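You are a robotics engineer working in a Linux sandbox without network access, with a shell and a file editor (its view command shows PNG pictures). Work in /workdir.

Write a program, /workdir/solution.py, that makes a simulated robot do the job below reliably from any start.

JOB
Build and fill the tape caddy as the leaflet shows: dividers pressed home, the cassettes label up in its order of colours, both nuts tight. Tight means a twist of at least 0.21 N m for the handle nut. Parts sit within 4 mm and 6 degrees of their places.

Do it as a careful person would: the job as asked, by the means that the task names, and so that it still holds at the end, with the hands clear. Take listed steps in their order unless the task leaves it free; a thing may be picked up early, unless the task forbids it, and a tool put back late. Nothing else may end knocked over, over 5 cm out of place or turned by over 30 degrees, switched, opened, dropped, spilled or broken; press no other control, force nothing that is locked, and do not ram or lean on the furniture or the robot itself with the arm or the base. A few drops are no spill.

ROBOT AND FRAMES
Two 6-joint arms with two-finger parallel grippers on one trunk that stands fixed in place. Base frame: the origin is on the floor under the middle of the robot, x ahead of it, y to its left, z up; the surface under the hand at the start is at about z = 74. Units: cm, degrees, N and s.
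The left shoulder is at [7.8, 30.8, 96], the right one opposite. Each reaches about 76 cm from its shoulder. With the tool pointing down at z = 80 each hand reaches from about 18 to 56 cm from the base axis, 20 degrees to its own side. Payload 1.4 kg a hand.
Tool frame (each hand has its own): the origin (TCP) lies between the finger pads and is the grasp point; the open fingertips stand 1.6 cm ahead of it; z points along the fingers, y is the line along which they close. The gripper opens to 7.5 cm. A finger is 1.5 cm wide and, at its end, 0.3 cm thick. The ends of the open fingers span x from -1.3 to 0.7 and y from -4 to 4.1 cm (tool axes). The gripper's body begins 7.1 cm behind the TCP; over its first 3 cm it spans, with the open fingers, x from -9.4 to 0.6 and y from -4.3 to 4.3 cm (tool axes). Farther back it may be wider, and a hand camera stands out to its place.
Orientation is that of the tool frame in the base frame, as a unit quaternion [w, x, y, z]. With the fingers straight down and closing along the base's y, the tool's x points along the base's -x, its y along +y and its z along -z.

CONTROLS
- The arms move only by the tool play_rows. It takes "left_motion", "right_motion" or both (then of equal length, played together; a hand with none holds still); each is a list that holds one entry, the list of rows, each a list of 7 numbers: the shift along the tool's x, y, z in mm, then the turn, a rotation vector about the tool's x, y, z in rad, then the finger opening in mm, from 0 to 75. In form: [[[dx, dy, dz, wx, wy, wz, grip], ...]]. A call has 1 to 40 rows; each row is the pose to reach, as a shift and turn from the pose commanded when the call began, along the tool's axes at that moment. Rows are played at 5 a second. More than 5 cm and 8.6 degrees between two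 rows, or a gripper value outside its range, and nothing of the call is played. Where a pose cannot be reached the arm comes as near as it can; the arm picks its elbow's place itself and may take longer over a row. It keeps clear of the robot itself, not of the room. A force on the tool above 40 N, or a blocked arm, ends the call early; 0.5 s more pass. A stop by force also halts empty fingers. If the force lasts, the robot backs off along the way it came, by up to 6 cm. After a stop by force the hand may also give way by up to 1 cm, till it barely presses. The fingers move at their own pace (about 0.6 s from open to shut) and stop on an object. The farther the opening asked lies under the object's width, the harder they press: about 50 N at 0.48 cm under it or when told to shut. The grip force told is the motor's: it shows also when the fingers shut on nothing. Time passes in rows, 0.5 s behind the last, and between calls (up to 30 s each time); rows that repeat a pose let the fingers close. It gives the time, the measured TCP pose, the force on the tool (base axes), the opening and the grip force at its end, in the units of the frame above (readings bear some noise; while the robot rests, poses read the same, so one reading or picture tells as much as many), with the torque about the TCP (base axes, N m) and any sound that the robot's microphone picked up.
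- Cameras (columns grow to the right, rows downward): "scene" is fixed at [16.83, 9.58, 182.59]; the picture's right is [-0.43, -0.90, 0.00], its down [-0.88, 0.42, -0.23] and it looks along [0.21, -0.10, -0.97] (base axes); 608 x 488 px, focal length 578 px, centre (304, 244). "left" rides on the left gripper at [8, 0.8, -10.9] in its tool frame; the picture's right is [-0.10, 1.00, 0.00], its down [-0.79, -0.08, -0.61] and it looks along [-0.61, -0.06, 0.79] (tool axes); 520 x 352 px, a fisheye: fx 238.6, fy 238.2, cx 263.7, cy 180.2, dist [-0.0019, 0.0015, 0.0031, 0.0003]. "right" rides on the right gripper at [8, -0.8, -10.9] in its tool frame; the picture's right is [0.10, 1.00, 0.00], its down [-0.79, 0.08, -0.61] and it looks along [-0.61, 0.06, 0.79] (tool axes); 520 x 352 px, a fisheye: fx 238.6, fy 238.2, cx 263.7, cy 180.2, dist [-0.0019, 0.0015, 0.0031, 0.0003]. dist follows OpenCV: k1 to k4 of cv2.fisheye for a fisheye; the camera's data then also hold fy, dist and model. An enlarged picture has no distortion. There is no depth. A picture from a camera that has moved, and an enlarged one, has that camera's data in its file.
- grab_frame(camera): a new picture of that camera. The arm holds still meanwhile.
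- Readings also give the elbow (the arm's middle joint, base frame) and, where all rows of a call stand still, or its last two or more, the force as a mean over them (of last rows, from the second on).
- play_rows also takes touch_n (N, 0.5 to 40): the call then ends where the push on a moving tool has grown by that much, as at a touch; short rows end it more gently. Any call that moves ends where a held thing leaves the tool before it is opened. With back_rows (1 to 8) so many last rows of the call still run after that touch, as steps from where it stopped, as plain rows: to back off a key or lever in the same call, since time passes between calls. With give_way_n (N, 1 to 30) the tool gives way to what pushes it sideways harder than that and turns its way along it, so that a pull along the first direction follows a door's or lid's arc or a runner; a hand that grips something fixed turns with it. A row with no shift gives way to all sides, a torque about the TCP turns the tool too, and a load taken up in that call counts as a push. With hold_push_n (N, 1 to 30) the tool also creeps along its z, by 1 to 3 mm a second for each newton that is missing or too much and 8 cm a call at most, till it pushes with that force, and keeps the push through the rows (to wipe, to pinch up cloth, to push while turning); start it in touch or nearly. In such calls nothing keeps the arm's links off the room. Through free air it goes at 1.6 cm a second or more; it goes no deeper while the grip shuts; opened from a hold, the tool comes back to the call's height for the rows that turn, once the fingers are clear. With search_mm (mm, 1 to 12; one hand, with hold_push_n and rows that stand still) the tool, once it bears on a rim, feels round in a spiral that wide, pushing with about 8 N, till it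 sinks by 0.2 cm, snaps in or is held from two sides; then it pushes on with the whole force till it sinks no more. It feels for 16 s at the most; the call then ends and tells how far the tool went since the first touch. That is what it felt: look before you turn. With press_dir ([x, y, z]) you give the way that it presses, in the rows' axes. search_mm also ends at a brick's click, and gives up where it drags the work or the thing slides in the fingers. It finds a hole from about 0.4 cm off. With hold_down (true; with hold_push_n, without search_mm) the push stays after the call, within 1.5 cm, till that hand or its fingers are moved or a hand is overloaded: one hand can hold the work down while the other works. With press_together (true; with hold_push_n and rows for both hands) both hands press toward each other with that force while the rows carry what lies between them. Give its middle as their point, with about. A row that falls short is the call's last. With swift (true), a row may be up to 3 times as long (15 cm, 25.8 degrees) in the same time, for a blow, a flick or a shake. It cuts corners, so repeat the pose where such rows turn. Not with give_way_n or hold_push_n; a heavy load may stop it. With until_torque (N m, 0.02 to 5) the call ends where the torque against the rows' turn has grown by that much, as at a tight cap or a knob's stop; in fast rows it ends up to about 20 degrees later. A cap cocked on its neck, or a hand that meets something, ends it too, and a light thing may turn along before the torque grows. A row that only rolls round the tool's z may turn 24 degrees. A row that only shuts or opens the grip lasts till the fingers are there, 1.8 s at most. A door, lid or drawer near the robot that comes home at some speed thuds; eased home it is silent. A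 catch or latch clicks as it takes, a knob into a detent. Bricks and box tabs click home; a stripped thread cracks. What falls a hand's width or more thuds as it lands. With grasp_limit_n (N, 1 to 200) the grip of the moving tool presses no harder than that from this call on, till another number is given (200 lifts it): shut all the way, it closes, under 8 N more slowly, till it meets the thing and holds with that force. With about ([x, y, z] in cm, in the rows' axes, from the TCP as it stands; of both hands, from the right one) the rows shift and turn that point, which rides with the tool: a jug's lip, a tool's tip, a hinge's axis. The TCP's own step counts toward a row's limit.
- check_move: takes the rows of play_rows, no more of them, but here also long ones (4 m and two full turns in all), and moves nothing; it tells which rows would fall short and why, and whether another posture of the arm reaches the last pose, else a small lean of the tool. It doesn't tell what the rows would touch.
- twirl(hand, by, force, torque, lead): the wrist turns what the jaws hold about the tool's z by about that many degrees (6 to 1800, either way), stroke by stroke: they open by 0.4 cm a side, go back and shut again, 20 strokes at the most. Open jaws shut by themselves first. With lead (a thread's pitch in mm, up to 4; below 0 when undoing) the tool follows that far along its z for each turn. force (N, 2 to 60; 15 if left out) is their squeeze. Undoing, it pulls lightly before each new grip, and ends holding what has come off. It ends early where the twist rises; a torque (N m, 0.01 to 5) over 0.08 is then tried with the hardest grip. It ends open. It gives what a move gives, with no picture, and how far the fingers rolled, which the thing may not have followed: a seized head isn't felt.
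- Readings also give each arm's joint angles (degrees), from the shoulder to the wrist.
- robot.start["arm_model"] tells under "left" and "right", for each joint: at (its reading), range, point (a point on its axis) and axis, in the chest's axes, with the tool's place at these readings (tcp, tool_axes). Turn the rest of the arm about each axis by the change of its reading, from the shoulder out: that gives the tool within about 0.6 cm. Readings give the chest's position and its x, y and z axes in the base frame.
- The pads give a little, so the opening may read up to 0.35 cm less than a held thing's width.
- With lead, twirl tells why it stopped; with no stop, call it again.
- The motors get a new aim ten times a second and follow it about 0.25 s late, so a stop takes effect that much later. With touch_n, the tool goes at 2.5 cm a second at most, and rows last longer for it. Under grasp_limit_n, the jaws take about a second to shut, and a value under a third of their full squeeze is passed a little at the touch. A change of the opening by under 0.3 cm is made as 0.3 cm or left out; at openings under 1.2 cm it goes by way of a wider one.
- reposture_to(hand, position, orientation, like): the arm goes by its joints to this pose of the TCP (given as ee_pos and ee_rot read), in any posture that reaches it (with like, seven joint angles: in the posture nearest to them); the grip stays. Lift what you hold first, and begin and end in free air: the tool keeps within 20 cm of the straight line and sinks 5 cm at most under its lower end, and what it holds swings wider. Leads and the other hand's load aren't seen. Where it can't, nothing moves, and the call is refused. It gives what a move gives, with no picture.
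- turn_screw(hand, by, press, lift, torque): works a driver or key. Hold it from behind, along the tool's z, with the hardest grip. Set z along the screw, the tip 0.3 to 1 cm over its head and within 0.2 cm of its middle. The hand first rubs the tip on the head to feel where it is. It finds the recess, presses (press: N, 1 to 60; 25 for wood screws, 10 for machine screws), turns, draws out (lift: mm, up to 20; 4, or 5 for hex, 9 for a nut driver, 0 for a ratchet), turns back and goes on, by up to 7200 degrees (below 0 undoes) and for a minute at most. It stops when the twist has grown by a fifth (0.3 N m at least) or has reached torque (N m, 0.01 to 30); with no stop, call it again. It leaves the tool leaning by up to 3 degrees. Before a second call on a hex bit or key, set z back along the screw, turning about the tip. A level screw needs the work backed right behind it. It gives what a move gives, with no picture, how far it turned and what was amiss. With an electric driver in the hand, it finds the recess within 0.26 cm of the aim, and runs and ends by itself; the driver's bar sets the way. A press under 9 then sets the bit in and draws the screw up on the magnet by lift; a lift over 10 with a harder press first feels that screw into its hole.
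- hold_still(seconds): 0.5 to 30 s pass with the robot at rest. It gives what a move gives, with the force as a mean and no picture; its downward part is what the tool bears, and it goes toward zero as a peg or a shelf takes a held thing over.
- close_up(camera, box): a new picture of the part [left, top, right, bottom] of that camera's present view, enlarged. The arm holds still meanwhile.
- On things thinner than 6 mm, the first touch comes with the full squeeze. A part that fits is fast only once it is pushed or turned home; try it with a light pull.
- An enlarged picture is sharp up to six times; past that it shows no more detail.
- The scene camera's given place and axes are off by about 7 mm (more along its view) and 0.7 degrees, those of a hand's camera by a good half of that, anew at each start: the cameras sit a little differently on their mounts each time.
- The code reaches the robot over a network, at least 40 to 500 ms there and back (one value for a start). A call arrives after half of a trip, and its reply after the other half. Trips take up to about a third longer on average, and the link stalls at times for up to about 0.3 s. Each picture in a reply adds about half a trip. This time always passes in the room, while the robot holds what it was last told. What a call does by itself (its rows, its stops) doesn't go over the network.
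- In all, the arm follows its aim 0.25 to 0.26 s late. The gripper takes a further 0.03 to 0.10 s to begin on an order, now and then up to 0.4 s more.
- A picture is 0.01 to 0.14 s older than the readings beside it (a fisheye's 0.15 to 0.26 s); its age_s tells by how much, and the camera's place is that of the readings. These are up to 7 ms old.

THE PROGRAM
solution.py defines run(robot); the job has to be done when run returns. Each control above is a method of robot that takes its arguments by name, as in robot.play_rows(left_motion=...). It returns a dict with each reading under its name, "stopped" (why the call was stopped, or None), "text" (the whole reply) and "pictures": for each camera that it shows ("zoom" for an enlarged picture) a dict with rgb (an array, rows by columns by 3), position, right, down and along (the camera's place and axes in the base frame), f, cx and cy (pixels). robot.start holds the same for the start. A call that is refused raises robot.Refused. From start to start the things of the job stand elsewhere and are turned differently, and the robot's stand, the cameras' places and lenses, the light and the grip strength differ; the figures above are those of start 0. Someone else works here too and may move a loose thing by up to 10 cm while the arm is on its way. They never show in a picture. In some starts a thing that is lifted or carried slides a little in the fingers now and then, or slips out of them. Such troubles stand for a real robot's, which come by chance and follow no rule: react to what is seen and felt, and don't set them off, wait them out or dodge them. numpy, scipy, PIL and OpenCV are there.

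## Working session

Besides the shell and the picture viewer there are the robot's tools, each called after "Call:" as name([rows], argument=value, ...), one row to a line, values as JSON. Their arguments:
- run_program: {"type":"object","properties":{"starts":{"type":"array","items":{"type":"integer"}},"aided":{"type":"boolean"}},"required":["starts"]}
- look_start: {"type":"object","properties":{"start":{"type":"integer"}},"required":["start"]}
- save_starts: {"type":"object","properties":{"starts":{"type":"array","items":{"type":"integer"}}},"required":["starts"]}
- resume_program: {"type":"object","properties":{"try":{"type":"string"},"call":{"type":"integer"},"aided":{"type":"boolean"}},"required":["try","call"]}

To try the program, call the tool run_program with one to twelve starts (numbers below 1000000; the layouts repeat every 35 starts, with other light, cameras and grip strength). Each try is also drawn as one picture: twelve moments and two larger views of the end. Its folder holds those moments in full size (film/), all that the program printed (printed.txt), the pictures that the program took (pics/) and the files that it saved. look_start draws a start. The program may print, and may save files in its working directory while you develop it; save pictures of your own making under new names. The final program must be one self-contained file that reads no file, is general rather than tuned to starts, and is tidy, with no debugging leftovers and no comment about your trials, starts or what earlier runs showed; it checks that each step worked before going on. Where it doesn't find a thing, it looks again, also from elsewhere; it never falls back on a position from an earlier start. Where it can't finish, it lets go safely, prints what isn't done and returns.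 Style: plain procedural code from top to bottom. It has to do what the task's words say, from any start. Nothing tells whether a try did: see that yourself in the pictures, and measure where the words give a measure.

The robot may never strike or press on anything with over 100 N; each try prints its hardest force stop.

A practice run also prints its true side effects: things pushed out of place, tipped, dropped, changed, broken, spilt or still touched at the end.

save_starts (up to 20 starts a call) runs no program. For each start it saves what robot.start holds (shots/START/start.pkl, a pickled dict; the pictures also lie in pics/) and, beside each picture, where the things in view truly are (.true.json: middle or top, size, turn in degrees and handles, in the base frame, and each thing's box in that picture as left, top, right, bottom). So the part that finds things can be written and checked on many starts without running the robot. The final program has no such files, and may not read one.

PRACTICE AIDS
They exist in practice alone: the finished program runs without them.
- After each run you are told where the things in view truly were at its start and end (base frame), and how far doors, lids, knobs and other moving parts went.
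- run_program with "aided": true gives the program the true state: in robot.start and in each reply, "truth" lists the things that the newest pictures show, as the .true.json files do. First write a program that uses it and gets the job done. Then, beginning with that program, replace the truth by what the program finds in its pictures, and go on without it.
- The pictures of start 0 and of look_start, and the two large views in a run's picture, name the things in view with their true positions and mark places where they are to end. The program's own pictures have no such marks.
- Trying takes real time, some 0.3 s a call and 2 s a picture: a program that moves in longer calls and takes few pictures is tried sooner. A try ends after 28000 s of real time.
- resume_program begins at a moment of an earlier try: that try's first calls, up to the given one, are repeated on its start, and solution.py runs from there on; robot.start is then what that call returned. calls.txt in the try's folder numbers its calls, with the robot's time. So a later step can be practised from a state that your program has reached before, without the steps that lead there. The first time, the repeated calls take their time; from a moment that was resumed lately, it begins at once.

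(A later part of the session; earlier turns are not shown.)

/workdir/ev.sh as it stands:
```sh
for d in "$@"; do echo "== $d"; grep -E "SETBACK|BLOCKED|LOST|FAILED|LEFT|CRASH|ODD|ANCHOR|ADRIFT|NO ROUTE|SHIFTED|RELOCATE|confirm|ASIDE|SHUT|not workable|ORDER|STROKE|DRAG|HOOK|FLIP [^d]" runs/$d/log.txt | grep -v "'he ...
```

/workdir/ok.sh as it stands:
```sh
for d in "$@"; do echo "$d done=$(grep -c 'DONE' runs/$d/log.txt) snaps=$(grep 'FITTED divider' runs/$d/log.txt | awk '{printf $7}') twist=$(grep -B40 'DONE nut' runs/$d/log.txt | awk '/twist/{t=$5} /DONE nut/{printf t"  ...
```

Call:
run_program(starts=[20,21,22,23,24,25,26,27,28,29,30,31])

```text
start 20: the program ran to its end; ended at 831 s after 535 calls; force stops 0; side effects: none; picture: runs/043_start20/film.png
truly, at the start (base frame, cm): caddy base middle [60.6, -2.9, 81.7], turned 81.0 degrees; caddy upright middle [49.1, -39.9, 79.2], turned -157.0 degrees; caddy upright middle [54.4, -50.5, 79.2], turned 83.0 degrees; caddy handle middle [42.6, -3.8, 74.8], turned -106.0 degrees; head cleaner bottle middle [74.8, -23.5, 77.7], turned -143.0 degrees; green cassette middle [42.2, 22.3, 78.0], turned -91.0 degrees; red cassette middle [42.4, 32.2, 78.0], turned -91.0 degrees; blue cassette middle [42.1, 15.7, 78.0], turned -91.0 degrees; yellow cassette middle [42.3, 25.6, 78.0], turned -91.0 degrees; purple cassette middle [42.5, 35.5, 78.0], turned -91.0 degrees; orange cassette middle [42.2, 19.0, 78.0], turned -91.0 degrees; black cassette middle [42.4, 28.9, 78.0], turned -91.0 degrees; tape divider middle [45.1, -27.7, 74.7], turned 120.0 degrees; tape divider middle [42.0, -57.6, 74.7], turned -11.0 degrees; tape divider middle [38.3, -35.9, 74.7], turned -87.0 degrees; tape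 divider middle [59.3, -40.6, 74.7], turned 3.0 degrees
truly, at the end (base frame, cm): caddy base middle [53.8, -2.7, 82.4], turned 93.0 degrees; caddy upright middle [49.1, -39.9, 79.2], turned -157.0 degrees; caddy upright middle [54.4, -50.5, 79.2], turned 83.0 degrees; caddy handle middle [42.0, -3.8, 74.8], turned -105.0 degrees; head cleaner bottle middle [74.8, -23.5, 77.7], turned -143.0 degrees; green cassette middle [42.2, 22.3, 78.0], turned -91.0 degrees; red cassette middle [42.4, 32.2, 78.0], turned -91.0 degrees; blue cassette middle [42.1, 15.7, 78.0], turned -91.0 degrees; yellow cassette middle [42.3, 25.6, 78.0], turned -91.0 degrees; purple cassette middle [42.5, 35.5, 78.0], turned -91.0 degrees; orange cassette middle [42.2, 19.0, 78.0], turned -91.0 degrees; black cassette middle [42.4, 28.9, 78.0], turned -91.0 degrees; tape divider middle [53.1, -0.1, 78.6], turned -86.0 degrees; tape divider middle [42.0, -57.6, 74.7], turned -11.0 degrees; tape divider middle [56.0, -6.4, 78.0], turned 6.0 degrees; tape divider middle [53.8, -10.1, 78.7], turned -87.0 degrees
CRASH

start 21: the program ran to its end; ended at 2696 s after 1852 calls; force stops 0; side effects: none; picture: runs/043_start21/film.png
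truly, at the start (base frame, cm): caddy base middle [48.6, 3.2, 81.7], turned -91.0 degrees; caddy upright middle [45.1, -27.3, 79.2], turned -108.0 degrees; caddy upright middle [47.1, -41.0, 79.2], turned -37.0 degrees; caddy handle middle [35.1, -2.2, 74.8], turned -95.0 degrees; head cleaner bottle middle [50.0, -33.0, 77.7], turned 98.0 degrees; green cassette middle [44.9, 33.4, 78.0], turned -86.0 degrees; red cassette middle [44.2, 43.3, 78.0], turned -86.0 degrees; blue cassette middle [45.3, 26.8, 78.0], turned -86.0 degrees; yellow cassette middle [44.6, 36.7, 78.0], turned -86.0 degrees; purple cassette middle [44.0, 46.6, 78.0], turned -86.0 degrees; orange cassette middle [45.1, 30.1, 78.0], turned -86.0 degrees; black cassette middle [44.4, 40.0, 78.0], turned -86.0 degrees; tape divider middle [44.2, -19.9, 74.7], turned 36.0 degrees; tape divider middle [64.0, -10.6, 74.7], turned -174.0 degrees; tape divider middle [54.1, -23.3, 74.7], turned -149.0 degrees; tape divider middle [73.0, -11.0, 74.7], turned 119.0 degrees
truly, at the end (base frame, cm): caddy base middle [48.6, 3.2, 81.7], turned -91.0 degrees; caddy upright middle [49.0, 17.6, 81.2], turned -91.0 degrees; caddy upright middle [48.4, -6.4, 81.2], turned -92.0 degrees; caddy handle middle [48.6, 5.7, 87.3], turned 88.0 degrees; head cleaner bottle middle [48.1, -10.4, 78.4], turned 127.0 degrees; green cassette middle [49.0, 15.6, 79.4], turned -92.0 degrees; red cassette middle [48.9, 12.3, 79.4], turned -91.0 degrees; blue cassette middle [48.9, 8.9, 79.4], turned -91.0 degrees; yellow cassette middle [48.5, 5.6, 79.4], turned -92.0 degrees; purple cassette middle [48.6, 2.2, 79.4], turned -92.0 degrees; orange cassette middle [48.5, -1.1, 79.4], turned -92.0 degrees; black cassette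 middle [48.3, -4.5, 79.4], turned -92.0 degrees; tape divider middle [48.7, 7.3, 77.9], turned -92.0 degrees; tape divider middle [48.9, 14.0, 77.9], turned -92.0 degrees; tape divider middle [48.6, 4.0, 77.9], turned 88.0 degrees; tape divider middle [48.8, 10.7, 77.9], turned -91.0 degrees

start 22: the program ran to its end; ended at 2437 s after 1636 calls; force stops 0; side effects: none; picture: runs/043_start22/film.png
truly, at the start (base frame, cm): caddy base middle [45.5, 7.1, 81.7], turned 90.0 degrees; caddy upright middle [42.8, -28.0, 79.2], turned 45.0 degrees; caddy upright middle [50.3, -33.1, 79.2], turned -145.0 degrees; caddy handle middle [29.4, 10.2, 74.8], turned -90.0 degrees; head cleaner bottle middle [57.2, 3.3, 77.7], turned 11.0 degrees; green cassette middle [37.6, 36.9, 78.0], turned -100.0 degrees; red cassette middle [39.3, 46.6, 78.0], turned -100.0 degrees; blue cassette middle [36.5, 30.4, 78.0], turned -100.0 degrees; yellow cassette middle [38.2, 40.1, 78.0], turned -100.0 degrees; purple cassette middle [39.9, 49.9, 78.0], turned -100.0 degrees; orange cassette middle [37.0, 33.6, 78.0], turned -100.0 degrees; black cassette middle [38.8, 43.4, 78.0], turned -100.0 degrees; tape divider middle [30.9, -33.8, 74.7], turned 151.0 degrees; tape divider middle [32.4, -11.8, 74.7], turned -64.0 degrees; tape divider middle [34.0, -20.9, 74.7], turned -141.0 degrees; tape divider middle [43.5, -15.1, 74.7], turned -30.0 degrees
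truly, at the end (base frame, cm): caddy base middle [45.4, 7.1, 81.7], turned 90.0 degrees; caddy upright middle [45.5, 16.7, 81.2], turned 90.0 degrees; caddy upright middle [45.4, -7.3, 81.2], turned -90.0 degrees; caddy handle middle [45.4, 4.8, 87.3], turned -90.0 degrees; head cleaner bottle middle [45.5, 20.7, 78.4], turned 8.0 degrees; green cassette middle [45.3, -5.3, 79.4], turned -90.0 degrees; red cassette middle [45.4, -1.9, 79.4], turned -90.0 degrees; blue cassette middle [45.5, 1.4, 79.4], turned -90.0 degrees; yellow cassette middle [45.4, 4.6, 79.4], turned -90.0 degrees; purple cassette middle [45.4, 8.1, 79.4], turned -90.0 degrees; orange cassette middle [45.4, 11.5, 79.4], turned -90.0 degrees; black cassette middle [45.4, 14.9, 79.4], turned -90.0 degrees; handle nut middle [45.4, -7.3, 88.8], turned 72.0 degrees; handle nut middle [45.5, 16.8, 88.8], turned 62.0 degrees; tape holder middle [38.2, 40.1, 75.2], turned -100.0 degrees

start 23: the program ran to its end; ended at 885 s after 544 calls; force stops 0; side effects: none; picture: runs/043_start23/film.png
truly, at the start (base frame, cm): caddy base middle [55.0, 4.0, 81.7], turned -90.0 degrees; caddy upright middle [38.2, -24.8, 79.2], turned 29.0 degrees; caddy upright middle [47.8, -42.5, 79.2], turned 139.0 degrees; caddy handle middle [42.7, 7.9, 74.8], turned -99.0 degrees; head cleaner bottle middle [66.5, -25.8, 77.7], turned 45.0 degrees; green cassette middle [46.3, 32.6, 78.0], turned -92.0 degrees; red cassette middle [46.6, 42.5, 78.0], turned -92.0 degrees; blue cassette middle [46.1, 26.0, 78.0], turned -92.0 degrees; yellow cassette middle [46.4, 35.9, 78.0], turned -92.0 degrees; purple cassette middle [46.8, 45.8, 78.0], turned -92.0 degrees; orange cassette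 middle [46.2, 29.3, 78.0], turned -92.0 degrees; black cassette middle [46.5, 39.2, 78.0], turned -92.0 degrees; tape divider middle [40.6, -17.6, 74.7], turned 109.0 degrees; tape divider middle [66.1, -12.6, 74.7], turned -4.0 degrees; tape divider middle [58.3, -18.7, 74.7], turned 44.0 degrees; tape divider middle [56.3, -40.0, 74.7], turned 60.0 degrees
truly, at the end (base frame, cm): caddy base middle [54.9, 4.0, 81.7], turned -90.0 degrees; caddy upright middle [38.2, -24.8, 79.2], turned 29.0 degrees; caddy upright middle [47.8, -42.5, 79.2], turned 139.0 degrees; caddy handle middle [42.7, 7.9, 74.8], turned -99.0 degrees; head cleaner bottle middle [66.5, -25.8, 77.7], turned 45.0 degrees; green cassette middle [46.3, 32.6, 78.0], turned -92.0 degrees; red cassette middle [46.6, 42.5, 78.0], turned -92.0 degrees; blue cassette middle [46.1, 26.0, 78.0], turned -92.0 degrees; yellow cassette middle [46.4, 35.9, 78.0], turned -92.0 degrees; purple cassette middle [46.8, 45.8, 78.0], turned -92.0 degrees; orange cassette middle [46.2, 29.3, 78.0], turned -92.0 degrees; black cassette middle [46.5, 39.2, 78.0], turned -92.0 degrees; tape divider middle [54.9, 8.1, 77.9], turned -90.0 degrees; tape divider middle [73.5, -5.3, 74.7], turned -2.0 degrees; tape divider middle [54.9, 4.7, 77.9], turned -90.0 degrees; tape divider middle [54.9, -2.0, 77.9], turned 90.0 degrees
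LEFT ['divider 1', 'divider 4']

start 24: the program ran to its end; ended at 2177 s after 1635 calls; force stops 0; side effects: none; picture: runs/043_start24/film.png
truly, at the start (base frame, cm): caddy base middle [45.2, -0.6, 81.7], turned -86.0 degrees; caddy upright middle [28.5, -49.4, 79.2], turned 89.0 degrees; caddy upright middle [27.6, -32.6, 79.2], turned -173.0 degrees; caddy handle middle [31.3, 0.4, 74.8], turned -83.0 degrees; head cleaner bottle middle [58.6, 6.8, 77.7], turned -9.0 degrees; green cassette middle [35.3, 30.1, 78.0], turned -98.0 degrees; red cassette middle [36.7, 39.9, 78.0], turned -98.0 degrees; blue cassette middle [34.4, 23.6, 78.0], turned -98.0 degrees; yellow cassette middle [35.8, 33.4, 78.0], turned -98.0 degrees; purple cassette middle [37.2, 43.2, 78.0], turned -98.0 degrees; orange cassette middle [34.9, 26.9, 78.0], turned -98.0 degrees; black cassette middle [36.2, 36.7, 78.0], turned -98.0 degrees; tape divider middle [35.2, -43.9, 74.7], turned -105.0 degrees; tape divider middle [51.8, -24.0, 74.7], turned 155.0 degrees; tape divider middle [44.5, -39.2, 74.7], turned 40.0 degrees; tape divider middle [59.7, -24.8, 74.7], turned -145.0 degrees
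truly, at the end (base frame, cm): caddy base middle [44.9, -0.7, 81.7], turned -86.0 degrees; caddy upright middle [45.5, -10.3, 81.2], turned -86.0 degrees; caddy upright middle [44.0, 13.7, 81.2], turned -86.0 degrees; caddy handle middle [44.8, 1.7, 87.3], turned -86.0 degrees; head cleaner bottle middle [45.8, -14.3, 78.4], turned 17.0 degrees; green cassette middle [44.2, 11.7, 79.4], turned -86.0 degrees; red cassette middle [44.4, 8.3, 79.4], turned -86.0 degrees; blue cassette middle [44.6, 5.0, 79.4], turned -86.0 degrees; yellow cassette middle [44.8, 1.6, 79.4], turned -86.0 degrees; purple cassette middle [45.1, -1.8, 79.4], turned -86.0 degrees; orange cassette middle [45.1, -5.1, 79.4], turned -86.0 degrees; black cassette middle [45.4, -8.3, 79.4], turned -86.0 degrees; tape divider middle [45.3, -6.7, 77.9], turned -86.0 degrees; tape divider middle [44.5, 6.7, 77.9], turned -86.0 degrees; tape divider middle [45.1, -3.3, 77.9], turned -86.0 degrees; tape divider middle [44.7, 3.4, 77.9], turned -86.0 degrees

start 25: the program ran to its end; ended at 3620 s after 2175 calls; force stops 0; side effects: none; picture: runs/043_start25/film.png
truly, at the start (base frame, cm): caddy base middle [64.0, 2.5, 81.7], turned -92.0 degrees; caddy upright middle [53.3, -18.3, 79.2], turned 77.0 degrees; caddy upright middle [40.4, -22.6, 79.2], turned 35.0 degrees; caddy handle middle [41.5, 6.7, 74.8], turned 97.0 degrees; head cleaner bottle middle [59.4, -38.1, 77.7], turned -5.0 degrees; green cassette middle [49.8, 36.0, 78.0], turned -97.0 degrees; red cassette middle [51.0, 45.9, 78.0], turned -97.0 degrees; blue cassette middle [49.1, 29.5, 78.0], turned -97.0 degrees; yellow cassette middle [50.2, 39.3, 78.0], turned -97.0 degrees; purple cassette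 middle [51.4, 49.1, 78.0], turned -97.0 degrees; orange cassette middle [49.5, 32.8, 78.0], turned -97.0 degrees; black cassette middle [50.6, 42.6, 78.0], turned -97.0 degrees; tape divider middle [67.1, -21.2, 74.7], turned 89.0 degrees; tape divider middle [43.3, -47.6, 74.7], turned 52.0 degrees; tape divider middle [53.1, -28.6, 74.7], turned -58.0 degrees; tape divider middle [50.1, -36.7, 74.7], turned 69.0 degrees
truly, at the end (base frame, cm): caddy base middle [59.8, -1.3, 81.7], turned -86.0 degrees; caddy upright middle [60.5, -10.9, 81.2], turned -86.0 degrees; caddy upright middle [58.7, 13.1, 81.2], turned 96.0 degrees; caddy handle middle [59.7, 1.1, 87.3], turned 94.0 degrees; head cleaner bottle middle [60.8, -14.8, 78.4], turned 149.0 degrees; green cassette middle [58.9, 11.2, 79.4], turned -84.0 degrees; red cassette middle [59.2, 7.8, 79.4], turned -86.0 degrees; blue cassette middle [59.3, 4.5, 79.4], turned -85.0 degrees; yellow cassette middle [59.6, 1.2, 79.4], turned -85.0 degrees; purple cassette middle [59.9, -2.1, 79.4], turned -86.0 degrees; orange cassette middle [60.2, -5.5, 79.4], turned -86.0 degrees; black cassette middle [60.4, -9.1, 79.4], turned -86.0 degrees; tape divider middle [59.5, 2.8, 77.9], turned 94.0 degrees; tape divider middle [60.2, -7.2, 77.9], turned -85.0 degrees; tape divider middle [59.7, -0.5, 77.9], turned 95.0 degrees; tape divider middle [60.0, -3.9, 77.9], turned -86.0 degrees

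start 26: the program ran to its end; ended at 390 s after 262 calls; force stops 0; side effects: none; picture: runs/043_start26/film.png
truly, at the start (base frame, cm): caddy base middle [50.0, -6.0, 81.7], turned -90.0 degrees; caddy upright middle [47.5, -56.9, 79.2], turned -95.0 degrees; caddy upright middle [68.2, -40.6, 79.2], turned -35.0 degrees; caddy handle middle [37.8, -6.1, 74.8], turned -89.0 degrees; head cleaner bottle middle [33.4, -29.6, 77.7], turned -133.0 degrees; green cassette middle [41.6, 23.6, 78.0], turned -97.0 degrees; red cassette middle [42.7, 33.4, 78.0], turned -97.0 degrees; blue cassette middle [40.8, 17.1, 78.0], turned -97.0 degrees; yellow cassette middle [41.9, 26.9, 78.0], turned -97.0 degrees; purple cassette middle [43.1, 36.7, 78.0], turned -97.0 degrees; orange cassette middle [41.2, 20.3, 78.0], turned -97.0 degrees; black cassette middle [42.3, 30.2, 78.0], turned -97.0 degrees; tape divider middle [60.6, -0.6, 74.7], turned -51.0 degrees; tape divider middle [35.3, -43.2, 74.7], turned -117.0 degrees; tape divider middle [48.3, -38.6, 74.7], turned -60.0 degrees; tape divider middle [41.1, -28.8, 74.7], turned -159.0 degrees
truly, at the end (base frame, cm): caddy base middle [50.0, -6.0, 81.7], turned -90.0 degrees; caddy upright middle [47.5, -56.9, 79.2], turned -95.0 degrees; caddy handle middle [37.8, -6.1, 74.8], turned -89.0 degrees; head cleaner bottle middle [33.4, -29.6, 77.7], turned -133.0 degrees; green cassette middle [41.6, 23.6, 78.0], turned -97.0 degrees; red cassette middle [42.7, 33.4, 78.0], turned -97.0 degrees; blue cassette middle [40.8, 17.1, 78.0], turned -97.0 degrees; yellow cassette middle [41.9, 26.9, 78.0], turned -97.0 degrees; purple cassette middle [43.1, 36.7, 78.0], turned -97.0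 degrees; orange cassette middle [41.2, 20.3, 78.0], turned -97.0 degrees; black cassette middle [42.3, 30.2, 78.0], turned -97.0 degrees; tape divider middle [60.6, -0.6, 74.7], turned -51.0 degrees; tape divider middle [35.3, -43.2, 74.7], turned -117.0 degrees; tape divider middle [48.3, -38.6, 74.7], turned -60.0 degrees; tape divider middle [41.1, -28.8, 74.7], turned -159.0 degrees; tape divider middle [64.9, -18.5, 74.7], turned -54.0 degrees

start 27: the program ran to its end; ended at 2927 s after 1747 calls; force stops 0; side effects: none; picture: runs/043_start27/film.png
truly, at the start (base frame, cm): caddy base middle [50.0, -6.0, 81.7], turned -90.0 degrees; caddy upright middle [33.7, -50.5, 79.2], turned 75.0 degrees; caddy upright middle [33.2, -26.6, 79.2], turned 57.0 degrees; caddy handle middle [38.6, -2.8, 74.8], turned -94.0 degrees; head cleaner bottle middle [58.6, -28.5, 77.7], turned -163.0 degrees; green cassette middle [40.3, 22.8, 78.0], turned -102.0 degrees; red cassette middle [42.3, 32.5, 78.0], turned -102.0 degrees; blue cassette middle [38.9, 16.3, 78.0], turned -102.0 degrees; yellow cassette middle [41.0, 26.0, 78.0], turned -102.0 degrees; purple cassette middle [43.0, 35.7, 78.0], turned -102.0 degrees; orange cassette middle [39.6, 19.6, 78.0], turned -102.0 degrees; black cassette middle [41.6, 29.3, 78.0], turned -102.0 degrees; tape divider middle [66.1, -9.0, 74.7], turned -13.0 degrees; tape divider middle [63.3, -41.1, 74.7], turned -23.0 degrees; tape divider middle [39.6, -37.8, 74.7], turned -55.0 degrees; tape divider middle [50.1, -45.5, 74.7], turned -86.0 degrees
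truly, at the end (base frame, cm): caddy base middle [50.0, -5.6, 81.7], turned -91.0 degrees; caddy upright middle [49.8, -15.3, 81.2], turned 89.0 degrees; caddy upright middle [50.2, 8.9, 81.2], turned 89.0 degrees; caddy handle middle [50.1, -3.2, 87.3], turned -91.0 degrees; head cleaner bottle middle [49.7, -19.2, 78.4], turned -137.0 degrees; green cassette middle [50.3, 6.9, 79.4], turned -91.0 degrees; red cassette middle [50.0, 3.4, 79.4], turned -91.0 degrees; blue cassette middle [50.3, 0.2, 79.4], turned -91.0 degrees; yellow cassette middle [50.0, -3.3, 79.4], turned -91.0 degrees; purple cassette middle [49.9, -6.6, 79.4], turned -91.0 degrees; orange cassette middle [50.0, -9.9, 79.4], turned -91.0 degrees; black cassette middle [49.9, -13.2, 79.4], turned -92.0 degrees; tape divider middle [50.0, -4.9, 77.9], turned -91.0 degrees; tape divider middle [49.9, -8.2, 77.9], turned 89.0 degrees; tape divider middle [49.9, -11.6, 77.9], turned -91.0 degrees; handle nut middle [49.8, -15.2, 88.8], turned -95.0 degrees

start 28: the program ran to its end; ended at 2863 s after 1771 calls; force stops 0; side effects: none; picture: runs/043_start28/film.png
truly, at the start (base frame, cm): caddy base middle [49.8, -5.7, 81.7], turned -91.0 degrees; caddy upright middle [50.0, -41.0, 79.2], turned 159.0 degrees; caddy upright middle [34.4, -39.7, 79.2], turned -77.0 degrees; caddy handle middle [36.9, -9.7, 74.8], turned 77.0 degrees; head cleaner bottle middle [65.7, -14.8, 77.7], turned 71.0 degrees; green cassette middle [40.4, 23.2, 78.0], turned -81.0 degrees; red cassette middle [38.7, 33.0, 78.0], turned -81.0 degrees; blue cassette middle [41.4, 16.7, 78.0], turned -81.0 degrees; yellow cassette middle [39.8, 26.5, 78.0], turned -81.0 degrees; purple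 cassette middle [38.2, 36.3, 78.0], turned -81.0 degrees; orange cassette middle [40.9, 20.0, 78.0], turned -81.0 degrees; black cassette middle [39.3, 29.7, 78.0], turned -81.0 degrees; tape divider middle [60.6, -38.2, 74.7], turned 57.0 degrees; tape divider middle [42.4, -30.1, 74.7], turned 173.0 degrees; tape divider middle [32.9, -31.4, 74.7], turned 110.0 degrees; tape divider middle [42.5, -40.8, 74.7], turned 21.0 degrees
truly, at the end (base frame, cm): caddy base middle [50.2, -8.8, 81.7], turned -88.0 degrees; caddy upright middle [49.7, 5.6, 81.2], turned 92.0 degrees; caddy upright middle [50.6, -18.5, 81.2], turned -87.0 degrees; caddy handle middle [50.1, -6.5, 87.3], turned -88.0 degrees; head cleaner bottle middle [50.7, -22.4, 78.4], turned 113.0 degrees; green cassette middle [49.9, 3.6, 79.4], turned -88.0 degrees; red cassette middle [50.0, 0.2, 79.4], turned -88.0 degrees; blue cassette middle [50.0, -2.9, 79.4], turned -88.0 degrees; yellow cassette middle [50.3, -6.4, 79.4], turned -88.0 degrees; purple cassette middle [50.2, -9.8, 79.4], turned -88.0 degrees; orange cassette middle [50.5, -13.1, 79.4], turned -88.0 degrees; black cassette middle [50.6, -16.6, 79.4], turned -87.0 degrees; tape divider middle [50.3, -11.4, 77.9], turned -87.0 degrees; tape divider middle [50.4, -14.8, 77.9], turned 92.0 degrees; handle nut middle [49.7, 5.6, 88.8], turned 95.0 degrees; handle nut middle [50.6, -18.4, 88.8], turned 94.0 degrees

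start 29: the program ran to its end; ended at 2049 s after 1417 calls; force stops 0; side effects: none; picture: runs/043_start29/film.png
truly, at the start (base frame, cm): caddy base middle [52.0, -6.4, 81.7], turned -82.0 degrees; caddy upright middle [38.0, -52.5, 79.2], turned -48.0 degrees; caddy upright middle [53.4, -54.6, 79.2], turned -7.0 degrees; caddy handle middle [39.7, -2.4, 74.8], turned 91.0 degrees; head cleaner bottle middle [33.3, -20.8, 77.7], turned -26.0 degrees; green cassette middle [39.2, 22.4, 78.0], turned -100.0 degrees; red cassette middle [41.0, 32.1, 78.0], turned -100.0 degrees; blue cassette middle [38.1, 15.9, 78.0], turned -100.0 degrees; yellow cassette middle [39.8, 25.6, 78.0], turned -100.0 degrees; purple cassette middle [41.6, 35.4, 78.0], turned -100.0 degrees; orange cassette middle [38.7, 19.2, 78.0], turned -100.0 degrees; black cassette middle [40.4, 28.9, 78.0], turned -100.0 degrees; tape divider middle [67.2, -39.7, 74.7], turned 27.0 degrees; tape divider middle [44.7, -30.7, 74.7], turned -85.0 degrees; tape divider middle [39.0, -43.2, 74.7], turned 155.0 degrees; tape divider middle [51.3, -41.7, 74.7], turned -41.0 degrees
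truly, at the end (base frame, cm): caddy base middle [51.7, -7.6, 81.7], turned -80.0 degrees; caddy upright middle [49.2, 6.6, 81.2], turned -80.0 degrees; caddy upright middle [53.5, -17.0, 81.2], turned 101.0 degrees; caddy handle middle [51.3, -5.2, 87.3], turned 100.0 degrees; head cleaner bottle middle [33.3, -20.8, 77.7], turned -26.0 degrees; green cassette middle [49.6, 4.7, 79.4], turned -80.0 degrees; red cassette middle [50.1, 1.3, 79.4], turned -80.0 degrees; blue cassette middle [50.7, -2.0, 79.4], turned -80.0 degrees; yellow cassette middle [51.3, -5.3, 79.4], turned -79.0 degrees; purple cassette middle [51.9, -8.5, 79.4], turned -80.0 degrees; orange cassette middle [52.6, -11.8, 79.4], turned -80.0 degrees; black cassette middle [53.1, -15.1, 79.4], turned -79.0 degrees; tape divider middle [52.8, -13.5, 77.9], turned -80.0 degrees; tape divider middle [52.2, -10.2, 77.9], turned -80.0 degrees; handle nut middle [76.7, 10.7, 75.0], turned 93.0 degrees; handle nut middle [49.2, 6.6, 88.8], turned -167.0 degrees
LEFT ['nut 1']

start 30: the program ran to its end; ended at 3356 s after 1998 calls; force stops 0; side effects: none; picture: runs/043_start30/film.png
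truly, at the start (base frame, cm): caddy base middle [50.0, 0.7, 81.7], turned -95.0 degrees; caddy upright middle [45.0, -26.1, 79.2], turned -44.0 degrees; caddy upright middle [67.6, -13.3, 79.2], turned -12.0 degrees; caddy handle middle [62.4, 4.5, 74.8], turned 91.0 degrees; head cleaner bottle middle [39.6, -35.6, 77.7], turned -66.0 degrees; green cassette middle [43.3, 37.2, 78.0], turned -97.0 degrees; red cassette middle [44.5, 47.1, 78.0], turned -97.0 degrees; blue cassette middle [42.6, 30.7, 78.0], turned -97.0 degrees; yellow cassette middle [43.7, 40.5, 78.0], turned -97.0 degrees; purple cassette middle [44.8, 50.3, 78.0], turned -97.0 degrees; orange cassette middle [43.0, 33.9, 78.0], turned -97.0 degrees; black cassette middle [44.1, 43.8, 78.0], turned -97.0 degrees; tape divider middle [36.2, 7.1, 74.7], turned 95.0 degrees; tape divider middle [35.6, -42.6, 74.7], turned 104.0 degrees; tape divider middle [53.0, -43.6, 74.7], turned 145.0 degrees; tape divider middle [31.8, -4.5, 74.7], turned 168.0 degrees
truly, at the end (base frame, cm): caddy base middle [50.1, 0.7, 81.7], turned -95.0 degrees; caddy upright middle [49.2, -9.0, 81.2], turned -95.0 degrees; caddy upright middle [51.4, 15.0, 81.2], turned -95.0 degrees; caddy handle middle [50.2, 3.0, 87.3], turned 84.0 degrees; head cleaner bottle middle [48.7, -12.9, 78.4], turned -14.0 degrees; green cassette middle [51.4, 13.0, 79.4], turned -96.0 degrees; red cassette middle [50.9, 9.7, 79.4], turned -95.0 degrees; blue cassette middle [50.6, 6.3, 79.4], turned -96.0 degrees; yellow cassette middle [50.2, 3.2, 79.4], turned -95.0 degrees; purple cassette middle [50.0, -0.2, 79.4], turned -95.0 degrees; orange cassette middle [49.5, -3.6, 79.4], turned -95.0 degrees; black cassette middle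 [49.4, -7.1, 79.4], turned -95.0 degrees; tape divider middle [49.5, -5.3, 77.9], turned -95.0 degrees; tape divider middle [49.8, -2.0, 77.9], turned -96.0 degrees; tape divider middle [50.8, 8.0, 77.9], turned 85.0 degrees; tape divider middle [50.1, 1.4, 77.9], turned 85.0 degrees
truly, parts that move: yard door knob turns from 0 (shut) to 50 (open) degrees: -0 at the start, -0 to -0 on the way, -0 at the end; yard door turns from 0 (shut) to 100 (open) degrees: 0 at the start, 0 to 0 on the way, 0 at the end

start 31: the program ran to its end; ended at 2904 s after 1963 calls; force stops 0; side effects: none; picture: runs/043_start31/film.png
truly, at the start (base frame, cm): caddy base middle [51.7, -1.1, 81.7], turned 84.0 degrees; caddy upright middle [42.7, -51.9, 79.2], turned -83.0 degrees; caddy upright middle [28.9, -43.3, 79.2], turned -165.0 degrees; caddy handle middle [33.5, 3.9, 74.8], turned 72.0 degrees; head cleaner bottle middle [43.4, -27.7, 77.7], turned 172.0 degrees; green cassette middle [31.6, 28.7, 78.0], turned -86.0 degrees; red cassette middle [30.9, 38.5, 78.0], turned -86.0 degrees; blue cassette middle [32.0, 22.1, 78.0], turned -86.0 degrees; yellow cassette middle [31.4, 32.0, 78.0], turned -86.0 degrees; purple cassette middle [30.7, 41.8, 78.0], turned -86.0 degrees; orange cassette middle [31.8, 25.4, 78.0], turned -86.0 degrees; black cassette middle [31.2, 35.3, 78.0], turned -86.0 degrees; tape divider middle [36.8, -18.3, 74.7], turned 131.0 degrees; tape divider middle [30.6, -31.5, 74.7], turned 1.0 degrees; tape divider middle [52.1, -26.3, 74.7], turned 158.0 degrees; tape divider middle [24.3, -17.8, 74.7], turned 69.0 degrees
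truly, at the end (base frame, cm): caddy base middle [51.6, -1.1, 81.7], turned 84.0 degrees; caddy upright middle [50.0, -15.5, 81.2], turned -96.0 degrees; caddy upright middle [52.7, 8.5, 81.2], turned -96.0 degrees; caddy handle middle [51.4, -3.5, 87.3], turned 84.0 degrees; head cleaner bottle middle [53.2, 12.5, 78.4], turned 146.0 degrees; green cassette middle [50.2, -13.4, 79.4], turned -96.0 degrees; red cassette middle [50.6, -10.2, 79.4], turned 84.0 degrees; blue cassette middle [51.0, -6.9, 79.4], turned -96.0 degrees; yellow cassette middle [51.2, -3.3, 79.4], turned -96.0 degrees; purple cassette middle [51.6, -0.2, 79.4], turned -96.0 degrees; orange cassette middle [52.0, 3.2, 79.4], turned -96.0 degrees; black cassette middle [52.5, 6.6, 79.4], turned -96.0 degrees; tape divider middle [52.2, 4.9, 77.9], turned 84.0 degrees; handle nut middle [52.6, 8.5, 88.8], turned 175.0 degrees; handle nut middle [50.0, -15.4, 88.8], turned -61.0 degrees; tape holder middle [31.4, 32.0, 75.2], turned -86.0 degrees
```

```bash
cd /workdir; ./ok.sh $(ls runs | grep ^043); ./ev.sh 043_start20 043_start23 043_start26 043_start29 | cut -c1-170 | head -120
```

```text
043_start20 done=4 snaps=11110 twist= CRASH
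043_start21 done=19 snaps=111111 twist=0.36 0.433  
043_start22 done=19 snaps=111111 twist=0.449 0.424  
043_start23 done=4 snaps=1111 twist= LEFT ['divider 1', 'divider 4']
043_start24 done=19 snaps=111111 twist=0.377 0.407  
043_start25 done=19 snaps=111111 twist=0.367 0.378  
043_start26 done=0 snaps= twist= 
043_start27 done=19 snaps=111111 twist=0.413 0.408  
043_start28 done=19 snaps=111111 twist=0.45 0.362  
043_start29 done=17 snaps=111111 twist=0.375  LEFT ['nut 1']
043_start30 done=19 snaps=111111 twist=0.416 0.515  
043_start31 done=19 snaps=111111 twist=0.379 0.395  
== 043_start20
[44 75s 16] ORDER ok missing []
[44 75s 19] DRAG 9.62 4.5 3 ('left', array([[-0.57,  0.15,  0.81, 62.27],
[59 104s 30] RELOCATE base scene [0.57 0.57 0.57 0.57 0.57 0.57 0.57 0.57 0.57 0.57 0.57 0.57]
[62 120s 39] RELOCATE base scene [0.84 0.84 0.84 0.84 0.84 0.84 0.84 0.84 0.84 0.84 0.84 0.84]
[287 445s 64] BLOCKED divider 6 1.23
[454 652s 79] BLOCKED divider 3 0.602
[507 726s 81] play_rows ODD {'heard': 'pop, pop'}
[520 743s 84] SHIFTED base
[521 743s 95] RELOCATE base scene [0.53 0.52 0.5  0.5  0.5  0.5  0.5  0.49 0.49 0.49 0.49 0.48]
[526 773s 106] RELOCATE base scene [0.5  0.49 0.48 0.47 0.47 0.47 0.47 0.47 0.47 0.46 0.46 0.46]
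[528 788s 116] RELOCATE base left [0.55 0.55 0.55 0.54 0.54 0.54 0.54 0.54 0.54 0.54 0.54 0.54]
[530 806s 126] RELOCATE base right [0.47 0.47 0.47 0.47 0.47 0.46 0.46 0.46 0.46 0.46 0.45 0.45]
[535 831s 136] RELOCATE base right [0.5  0.49 0.49 0.49 0.49 0.48 0.48 0.48 0.47 0.46 0.46 0.46]
[535 831s 136] CRASH Traceback (most recent call last):
== 043_start23
[44 80s 16] ORDER ok missing []
[45 80s 17] FAILED divider 4
[147 232s 28] BLOCKED divider 2 1.08
[168 253s 30] BLOCKED divider 2 1.23
[180 267s 30] BLOCKED divider 2 1.07
[280 405s 40] LOST divider 1
[280 405s 40] SETBACK pick
[288 425s 43] confirm divider 1 True
[288 425s 43] FAILED divider 1
[288 425s 43] LOST divider 1
[297 448s 46] confirm divider 1 True
[441 673s 63] BLOCKED divider 3 1.26
[462 698s 66] HOOK divider 4 [-0.88  5.02  0.  ] None
[462 698s 66] HOOK divider 4 [-1.9   0.89  0.  ] None
[462 698s 67] HOOK divider 4 [-1.2   1.72  0.  ] None
[462 698s 67] HOOK divider 4 [0.89 5.02 0.  ] None
[462 698s 67] HOOK divider 4 [-1.82 -1.05  0.  ] None
[462 698s 67] HOOK divider 4 [-1.35 -1.61  0.  ] ('left', [[0.11, 0.76, 0.64, 68.52], [0.95, 0.11, -0.3, 4.56], [-0.3, 0.64, -0.71, 75.73]])
[478 732s 69] LOST divider 4
[485 746s 72] confirm divider 4 True
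[489 754s 74] HOOK divider 4 [-0.64  4.05  0.  ] None
[489 754s 75] HOOK divider 4 [0.98 5.01 0.  ] None
[489 754s 75] FAILED divider 4
[489 754s 75] LOST divider 4
[496 771s 78] confirm divider 4 True
[496 771s 79] HOOK divider 1 [-4.85 -1.57  0.  ] None
[496 771s 79] HOOK divider 1 [-3.41 -3.79  0.  ] None
[496 771s 79] HOOK divider 1 [-4.99  1.06  0.  ] None
[496 771s 80] HOOK divider 1 [-1.49 -4.88  0.  ] None
[496 771s 80] HOOK divider 1 [-3.27  2.47  0.  ] None
[496 771s 80] HOOK divider 1 [-2.23  3.44  0.  ] ('right', [[-0.35, 0.45, 0.82, 75.8], [0.94, 0.23, 0.27, -12.0], [-0.07, 0.86, -0.5, 75.4]])
[509 794s 80] LOST divider 1
[516 810s 84] confirm divider 1 True
[516 810s 86] HOOK divider 1 [-3.23 -3.94  0.  ] None
[516 810s 86] HOOK divider 1 [-1.26 -4.94  0.  ] None
[516 810s 86] HOOK divider 1 [ 0.5  -5.08  0.  ] None
[516 810s 86] FAILED divider 1
[516 810s 86] LOST divider 1
[522 823s 89] confirm divider 1 True
[522 823s 91] HOOK divider 4 [-0.64  4.05  0.  ] None
[522 823s 91] HOOK divider 4 [0.98 5.01 0.  ] None
[522 823s 91] FAILED divider 4
[522 823s 91] LOST divider 4
[528 839s 94] confirm divider 4 True
[528 839s 96] HOOK divider 1 [-3.23 -3.95  0.  ] None
[528 839s 96] HOOK divider 1 [-1.26 -4.94  0.  ] None
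[528 839s 96] HOOK divider 1 [ 0.51 -5.07  0.  ] None
[528 839s 96] FAILED divider 1
[528 839s 96] LOST divider 1
[535 854s 99] confirm divider 1 True
[535 854s 101] HOOK divider 4 [-0.63  4.05  0.  ] None
[535 854s 102] HOOK divider 4 [0.99 5.   0.  ] None
[535 854s 102] FAILED divider 4
[535 854s 102] LOST divider 4
[541 871s 105] confirm divider 4 True
[541 871s 106] HOOK divider 1 [-3.24 -3.94  0.  ] None
[541 871s 106] HOOK divider 1 [-1.27 -4.94  0.  ] None
[541 871s 107] HOOK divider 1 [ 0.5  -5.08  0.  ] None
[541 871s 107] FAILED divider 1
[541 871s 107] LOST divider 1
[541 871s 107] LEFT ['divider 1', 'divider 4']
== 043_start26
[216 300s 83] confirm divider 6 True
[251 348s 96] RELOCATE leaflet scene [0.01 0.   0.   0.   0.   0.   0.   0.   0.   0.   0.   0.  ]
[254 366s 100] RELOCATE leaflet scene [0.01 0.01 0.01 0.01 0.01 0.01 0.01 0.01 0.01 0.01 0.01 0.01]
[262 390s 101] ORDER None missing ['nut 2']
== 043_start29
[44 77s 15] ORDER ok missing []
[196 298s 37] SHIFTED base
[196 298s 37] SETBACK pick
[198 298s 37] SHIFTED base
[199 298s 48] RELOCATE base scene [0.43 0.4  0.4  0.4  0.4  0.4  0.4  0.4  0.4  0.4  0.4  0.4 ]
[203 324s 59] RELOCATE base scene [0.9 0.9 0.9 0.9 0.9 0.9 0.9 0.9 0.9 0.9 0.9 0.9]
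[1126 1533s 138] ASIDE [ 0.48 -0.08]
[1126 1533s 138] BLOCKED nut 2 0.645
[1144 1550s 140] STROKE left 140 -0.966 [-0.46  0.    1.37]
[1369 1924s 147] play_rows ODD {'stopped': 'stopped in row 8 (left hand): the held thing left the tool', 'heard': 'thud'}
[1371 1926s 147] NO ROUTE left
[1371 1926s 147] LOST nut 1
[1385 1957s 156] FAILED nut 1
[1385 1957s 156] LOST nut 1
[1394 1984s 164] HOOK nut 1 [-4.92  1.34  0.  ] None
[1394 1984s 164] HOOK nut 1 [-4.93 -1.3   0.  ] None
[1394 1984s 164] HOOK nut 1 [-3.59  3.62  0.  ] None
[1394 1984s 164] HOOK nut 1 [-3.92 -3.26  0.  ] None
[1394 1984s 164] HOOK nut 1 [-1.73  4.8   0.  ] None
[1394 1984s 164] HOOK nut 1 [0.02 5.1  0.  ] None
[1394 1984s 164] HOOK nut 1 [-2.57 -4.41  0.  ] None
[1394 1984s 164] FAILED nut 1
[1394 1984s 164] LOST nut 1
[1405 2014s 171] HOOK nut 1 [-4.93  1.32  0.  ] None
[1405 2014s 172] HOOK nut 1 [-4.93 -1.32  0.  ] None
[1405 2014s 172] HOOK nut 1 [-3.6   3.61  0.  ] None
[1405 2014s 172] HOOK nut 1 [-1.74  4.79  0.  ] None
[1405 2014s 172] HOOK nut 1 [-3.91 -3.28  0.  ] None
[1405 2014s 172] HOOK nut 1 [-2.55 -4.42  0.  ] None
[1405 2014s 172] HOOK nut 1 [0.  5.1 0. ] None
[1405 2014s 172] FAILED nut 1
[1405 2014s 172] LOST nut 1
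[1417 2049s 180] HOOK nut 1 [-4.92  1.33  0.  ] None
[1417 2049s 180] HOOK nut 1 [-4.93 -1.31  0.  ] None
[1417 2049s 180] HOOK nut 1 [-3.6   3.62  0.  ] None
[1417 2049s 180] HOOK nut 1 [-3.92 -3.27  0.  ] None
[1417 2049s 180] HOOK nut 1 [-1.73  4.8   0.  ] None
```

```bash
cd /workdir && wc -l src/*.py && cat src/job.py
```

```text
   241 src/act.py
    54 src/cam.py
    58 src/coll.py
    40 src/devcal.py
    12 src/devcal_fn.py
    26 src/devjob.py
    39 src/devmove.py
    46 src/devrun.py
    17 src/devtruth.py
    94 src/drag.py
    67 src/exp0.py
    41 src/exp1.py
    32 src/exp10.py
    18 src/exp11.py
     9 src/exp12.py
    23 src/exp13.py
    14 src/exp14.py
     1 src/exp15.py
     7 src/exp16.py
     8 src/exp17.py
     5 src/exp18.py
    31 src/exp2.py
    25 src/exp3.py
    18 src/exp4.py
     5 src/exp5.py
     8 src/exp6.py
    15 src/exp7.py
    17 src/exp8.py
    35 src/exp9.py
   305 src/find.py
   262 src/fit.py
    38 src/goal.py
   203 src/job.py
   166 src/kin.py
   313 src/look.py
   334 src/move.py
   150 src/parts.py
   215 src/plan.py
    97 src/screw.py
   110 src/shapes.py
   154 src/state.py
   209 src/survey.py
   130 src/track.py
  3692 total


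# ---------------------------------------------------------------- the job

PATIENCE = 7200.0


def refresh():
    """Check that all loose things still are where they were, and find those that aren't."""
    if not any(ARM[hand]["held"] for hand in HANDS):
        check_table()
    for name in sorted(ROOM["moved"], key=lambda name: (name not in FIXTURES, name)):
        if name in FIXTURES:
            relocate(name)
        else:
            search([name])
    ROOM["moved"].clear()


def caddy_space(height):
    """The box that the caddy fills once it is built up to this height, with a margin."""
    return where("base") @ shift([MIDDLE, 0, height / 2]), np.array([ROD + 2.0, 6.4, height / 2 + 0.8])


def set_aside(name, in_front=0.0):
    """Move a part, held or not, to a free place on the table, leaving so much room in front of the base.
    Tells whether that worked."""
    middle, half = caddy_space(ROD_TOP)
    spaces = [(middle, half), (shift(-in_front * AHEAD) @ middle, half)]
    for attempt in range(4):
        if name not in THING:
            return False
        if attempt == 2 and holding(name):
            rise(PARENT[name], 5)
        poses = table_poses(THING[name]["kind"], obstacles([name]) + spaces, 4 + 3 * attempt)
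        steady = min([toll for _, toll, _, _ in poses], default=0) + 0.07 * (1 + attempt)
        goals = [T for T, toll, _, _ in poses if toll < steady]
        path = list(up(0.3 * attempt * holding(name)) @ PICK_PATH)
        steps = plan_transfer(name, goals, path, spots=0, whim=0.25 * attempt) if goals else []
        log("ASIDE PLAN", name, [(s[0], float(s[3]), s[4][:3, 3].round(1).tolist()) for s in steps])
        if steps and (holding(name) or pick(name, *steps[0][:4])) and put(name, steps[0][4]):
            return True
        refresh()
    return False


def clear_way(name, x):
    """Set aside a loose part that keeps the hands from this part or from its seat, or else draw the part closer.
    Tells whether anything was moved."""
    ends = np.array([where(name)[:3, 3], apply(where("base"), [x, 0, PLATE])])
    near = sorted((n for n in loose_parts() if n != name), key=lambda n: box_gap(ends, *blocks_of(n)[0]).min())
    for group in [[n] for n in near[:4]] + [near[:3], near]:
        if plan_fitting(name, x, without=group) and any(set_aside(n) for n in group):
            return True
    return name in THING and not can_pick(name, obstacles([name])) and hook(name)


def draw_base(limit=np.inf):
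    """Draw the base closer, a few cm at a time and keeping it square, while the hands hardly reach its high seats
    or it stands farther ahead than the limit."""
    def cost(T):
        return strain(T) + 8 * max(T[0, 3] - limit, 0) + (T[0, 0] / 0.07) ** 2

    for _ in range(12):
        T, fixed = where("base"), obstacles(["base", *riders("base"), *loose_parts()])
        if not strain(T) and T[0, 3] < limit + 0.5:
            break
        pulls = [(x, across, along) for x in RODS for across in (0, 2.5, 4.5) for along in (0, 3, -3)]
        gain, pull = max([(cost(T) - cost(base_motion(*pull) @ T), pull) for pull in pulls
                          if stays_clear("base", base_motion(*pull), fixed)], default=(0, None))
        if gain < 1:
            break
        ahead = [name for name in loose_parts() if not stays_clear("base", base_motion(*pull), blocks_of(name))]
        if not (any(set_aside(name, 8) for name in ahead) if ahead else drag_base(*pull)) and not ROOM["moved"]:
            break
        refresh()


def make_room(names, height):
    """Move those of the parts away that the caddy would shut in once it is built up to this height."""
    for name in names:
        for attempt in range(7):
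            if name not in loose_parts() or can_pick(name, obstacles([name]) + [caddy_space(height)]):
                break
            log("SHUT IN", name)
            if can_pick(name, obstacles([name])) and set_aside(name):
                break
            if not hook(name) and not ROOM["moved"] and attempt:
                x, y, _ = where(name)[:3, 3] - where("base")[:3, 3]
                if not (0 < x < 17 and abs(y) < 20) or PARENT.get("handle") == "base":
                    break
                draw_base(where("base")[0, 3] - 4)
            refresh()


def install(name, x, insist):
    """Bring a part to its seat at x along the base, with as many regrasps as it takes, and if it is a nut,
    tighten it. Tells whether that is done."""
    setbacks = misfits = 0
    while setbacks < 10 and ROOM["clock"] < PATIENCE:
        refresh()
        if name not in THING and not search([name]):
            return False
        if PARENT[name] != "base":
            if THING[name]["kind"] in MARKED and not orient(name):
                setbacks += 1 if ROOM["moved"] else 4
                continue
            steps = plan_fitting(name, x, whim=0.25 * setbacks)
            log("PLAN", name, 0.0, [(s[0], float(s[3]), s[4][:3, 3].round(1).tolist()) for s in steps])
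            if not steps:
                if not (set_aside(name) if holding(name) else insist and clear_way(name, x)):
                    return False
                setbacks += 1
                continue
            seat = inv(where("base")) @ steps[-1][4]
            if not holding(name) and not pick(name, *steps[0][:4]):
                log("SETBACK pick")
                setbacks += 1
                continue
            if len(steps) > 1:
                setbacks += 0.3 if put(name, steps[0][4]) else 1
                continue
            if not fit(name, seat):
                log("SETBACK fit")
                setbacks, misfits = setbacks + 1, misfits + (not ROOM["moved"])
                if misfits == 2 and holding(name) and set_aside(name):
                    THING[name].pop("oriented", None)
                misfits %= 2
                continue
        if name not in NUTS or tighten(name, 0.1 * setbacks):
            return True
        setbacks += 1
    return False


def do_step(names, seats):
    """Fit like parts to their seats, each to one that is near it. Gives the names of those left over."""
    tries, seats = {name: [] for name in names}, list(seats)

    def trouble(name, x):
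        miss = np.sum((relative("base", name)[0][:2, 3] - [x, 0]) ** 2) if name in THING else 1e4
        return 1e6 * miss if name in riders("base") else miss + 1e4 * tries[name].count(x)

    while tries:
        names = list(tries)
        cost = np.array([[trouble(name, x) for x in seats] for name in names])
        failures, _, name, x = min((len(tries[names[i]]), cost[i, k], names[i], seats[k])
                                   for i, k in zip(*linear_sum_assignment(cost)))
        if failures == 4:
            break
        if install(name, x, failures > 0):
            del tries[name]
            seats.remove(x)
            log("DONE", name)
        else:
            log("FAILED", name)
            tries[name].append(x)
            if holding(name) and not set_aside(name) and holding(name):
                lay_down(PARENT[name])
            elif name in LAST_SEEN and name in loose_parts():
                forget(name)  # After a fall it may lie otherwise than it seemed to.
        checkpoint()
    return list(tries)


def steps_for(order):
    """The leaflet's steps: the parts, their seats along the base and the height that the caddy then has."""
    return [(DIVIDERS, SEATS_AT["divider"], PLATE + 3.8), (UPRIGHTS, RODS, PLATE + 10.5),
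            *[([colour], [x], PLATE + 10.5) for colour, x in zip(order, SEATS_AT["cassette"])],
            (["handle"], [MIDDLE], PLATE + 12.1), (NUTS, RODS, ROD_TOP), (["bottle"], [RECESS], ROD_TOP)]


def clear_hands():
    """Put down whatever is still in a hand and take both arms out of the way."""
    for hand in HANDS:
        with suppress(LINK["robot"].Refused, LookupError):
            if holding(ARM[hand]["held"]):
                set_aside(ARM[hand]["held"])
        with suppress(LINK["robot"].Refused):
            lay_down(hand)
    for hand in HANDS * 2:
        with suppress(LINK["robot"].Refused):
            park(hand)


def run(robot):
    LINK["robot"] = robot
    start_filter(robot.start)
    undone = DIVIDERS + UPRIGHTS + list(COLOURS) + ["handle"] + NUTS + ["bottle"]
    try:
        order = survey()
        for names, seats, height in steps_for(order) if order else []:
            if "handle" in undone:
                draw_base()
            make_room([name for name in undone if name not in names], height)
            left = do_step(names, seats)
            undone = [name for name in undone if name in left or name not in names]
            if left:
                break
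    except (robot.Refused, LookupError) as trouble:
        print("Stopped early:", trouble)
    clear_hands()
    print("Not done: " + ", ".join(undone) if undone else "The caddy is built and filled.")
```

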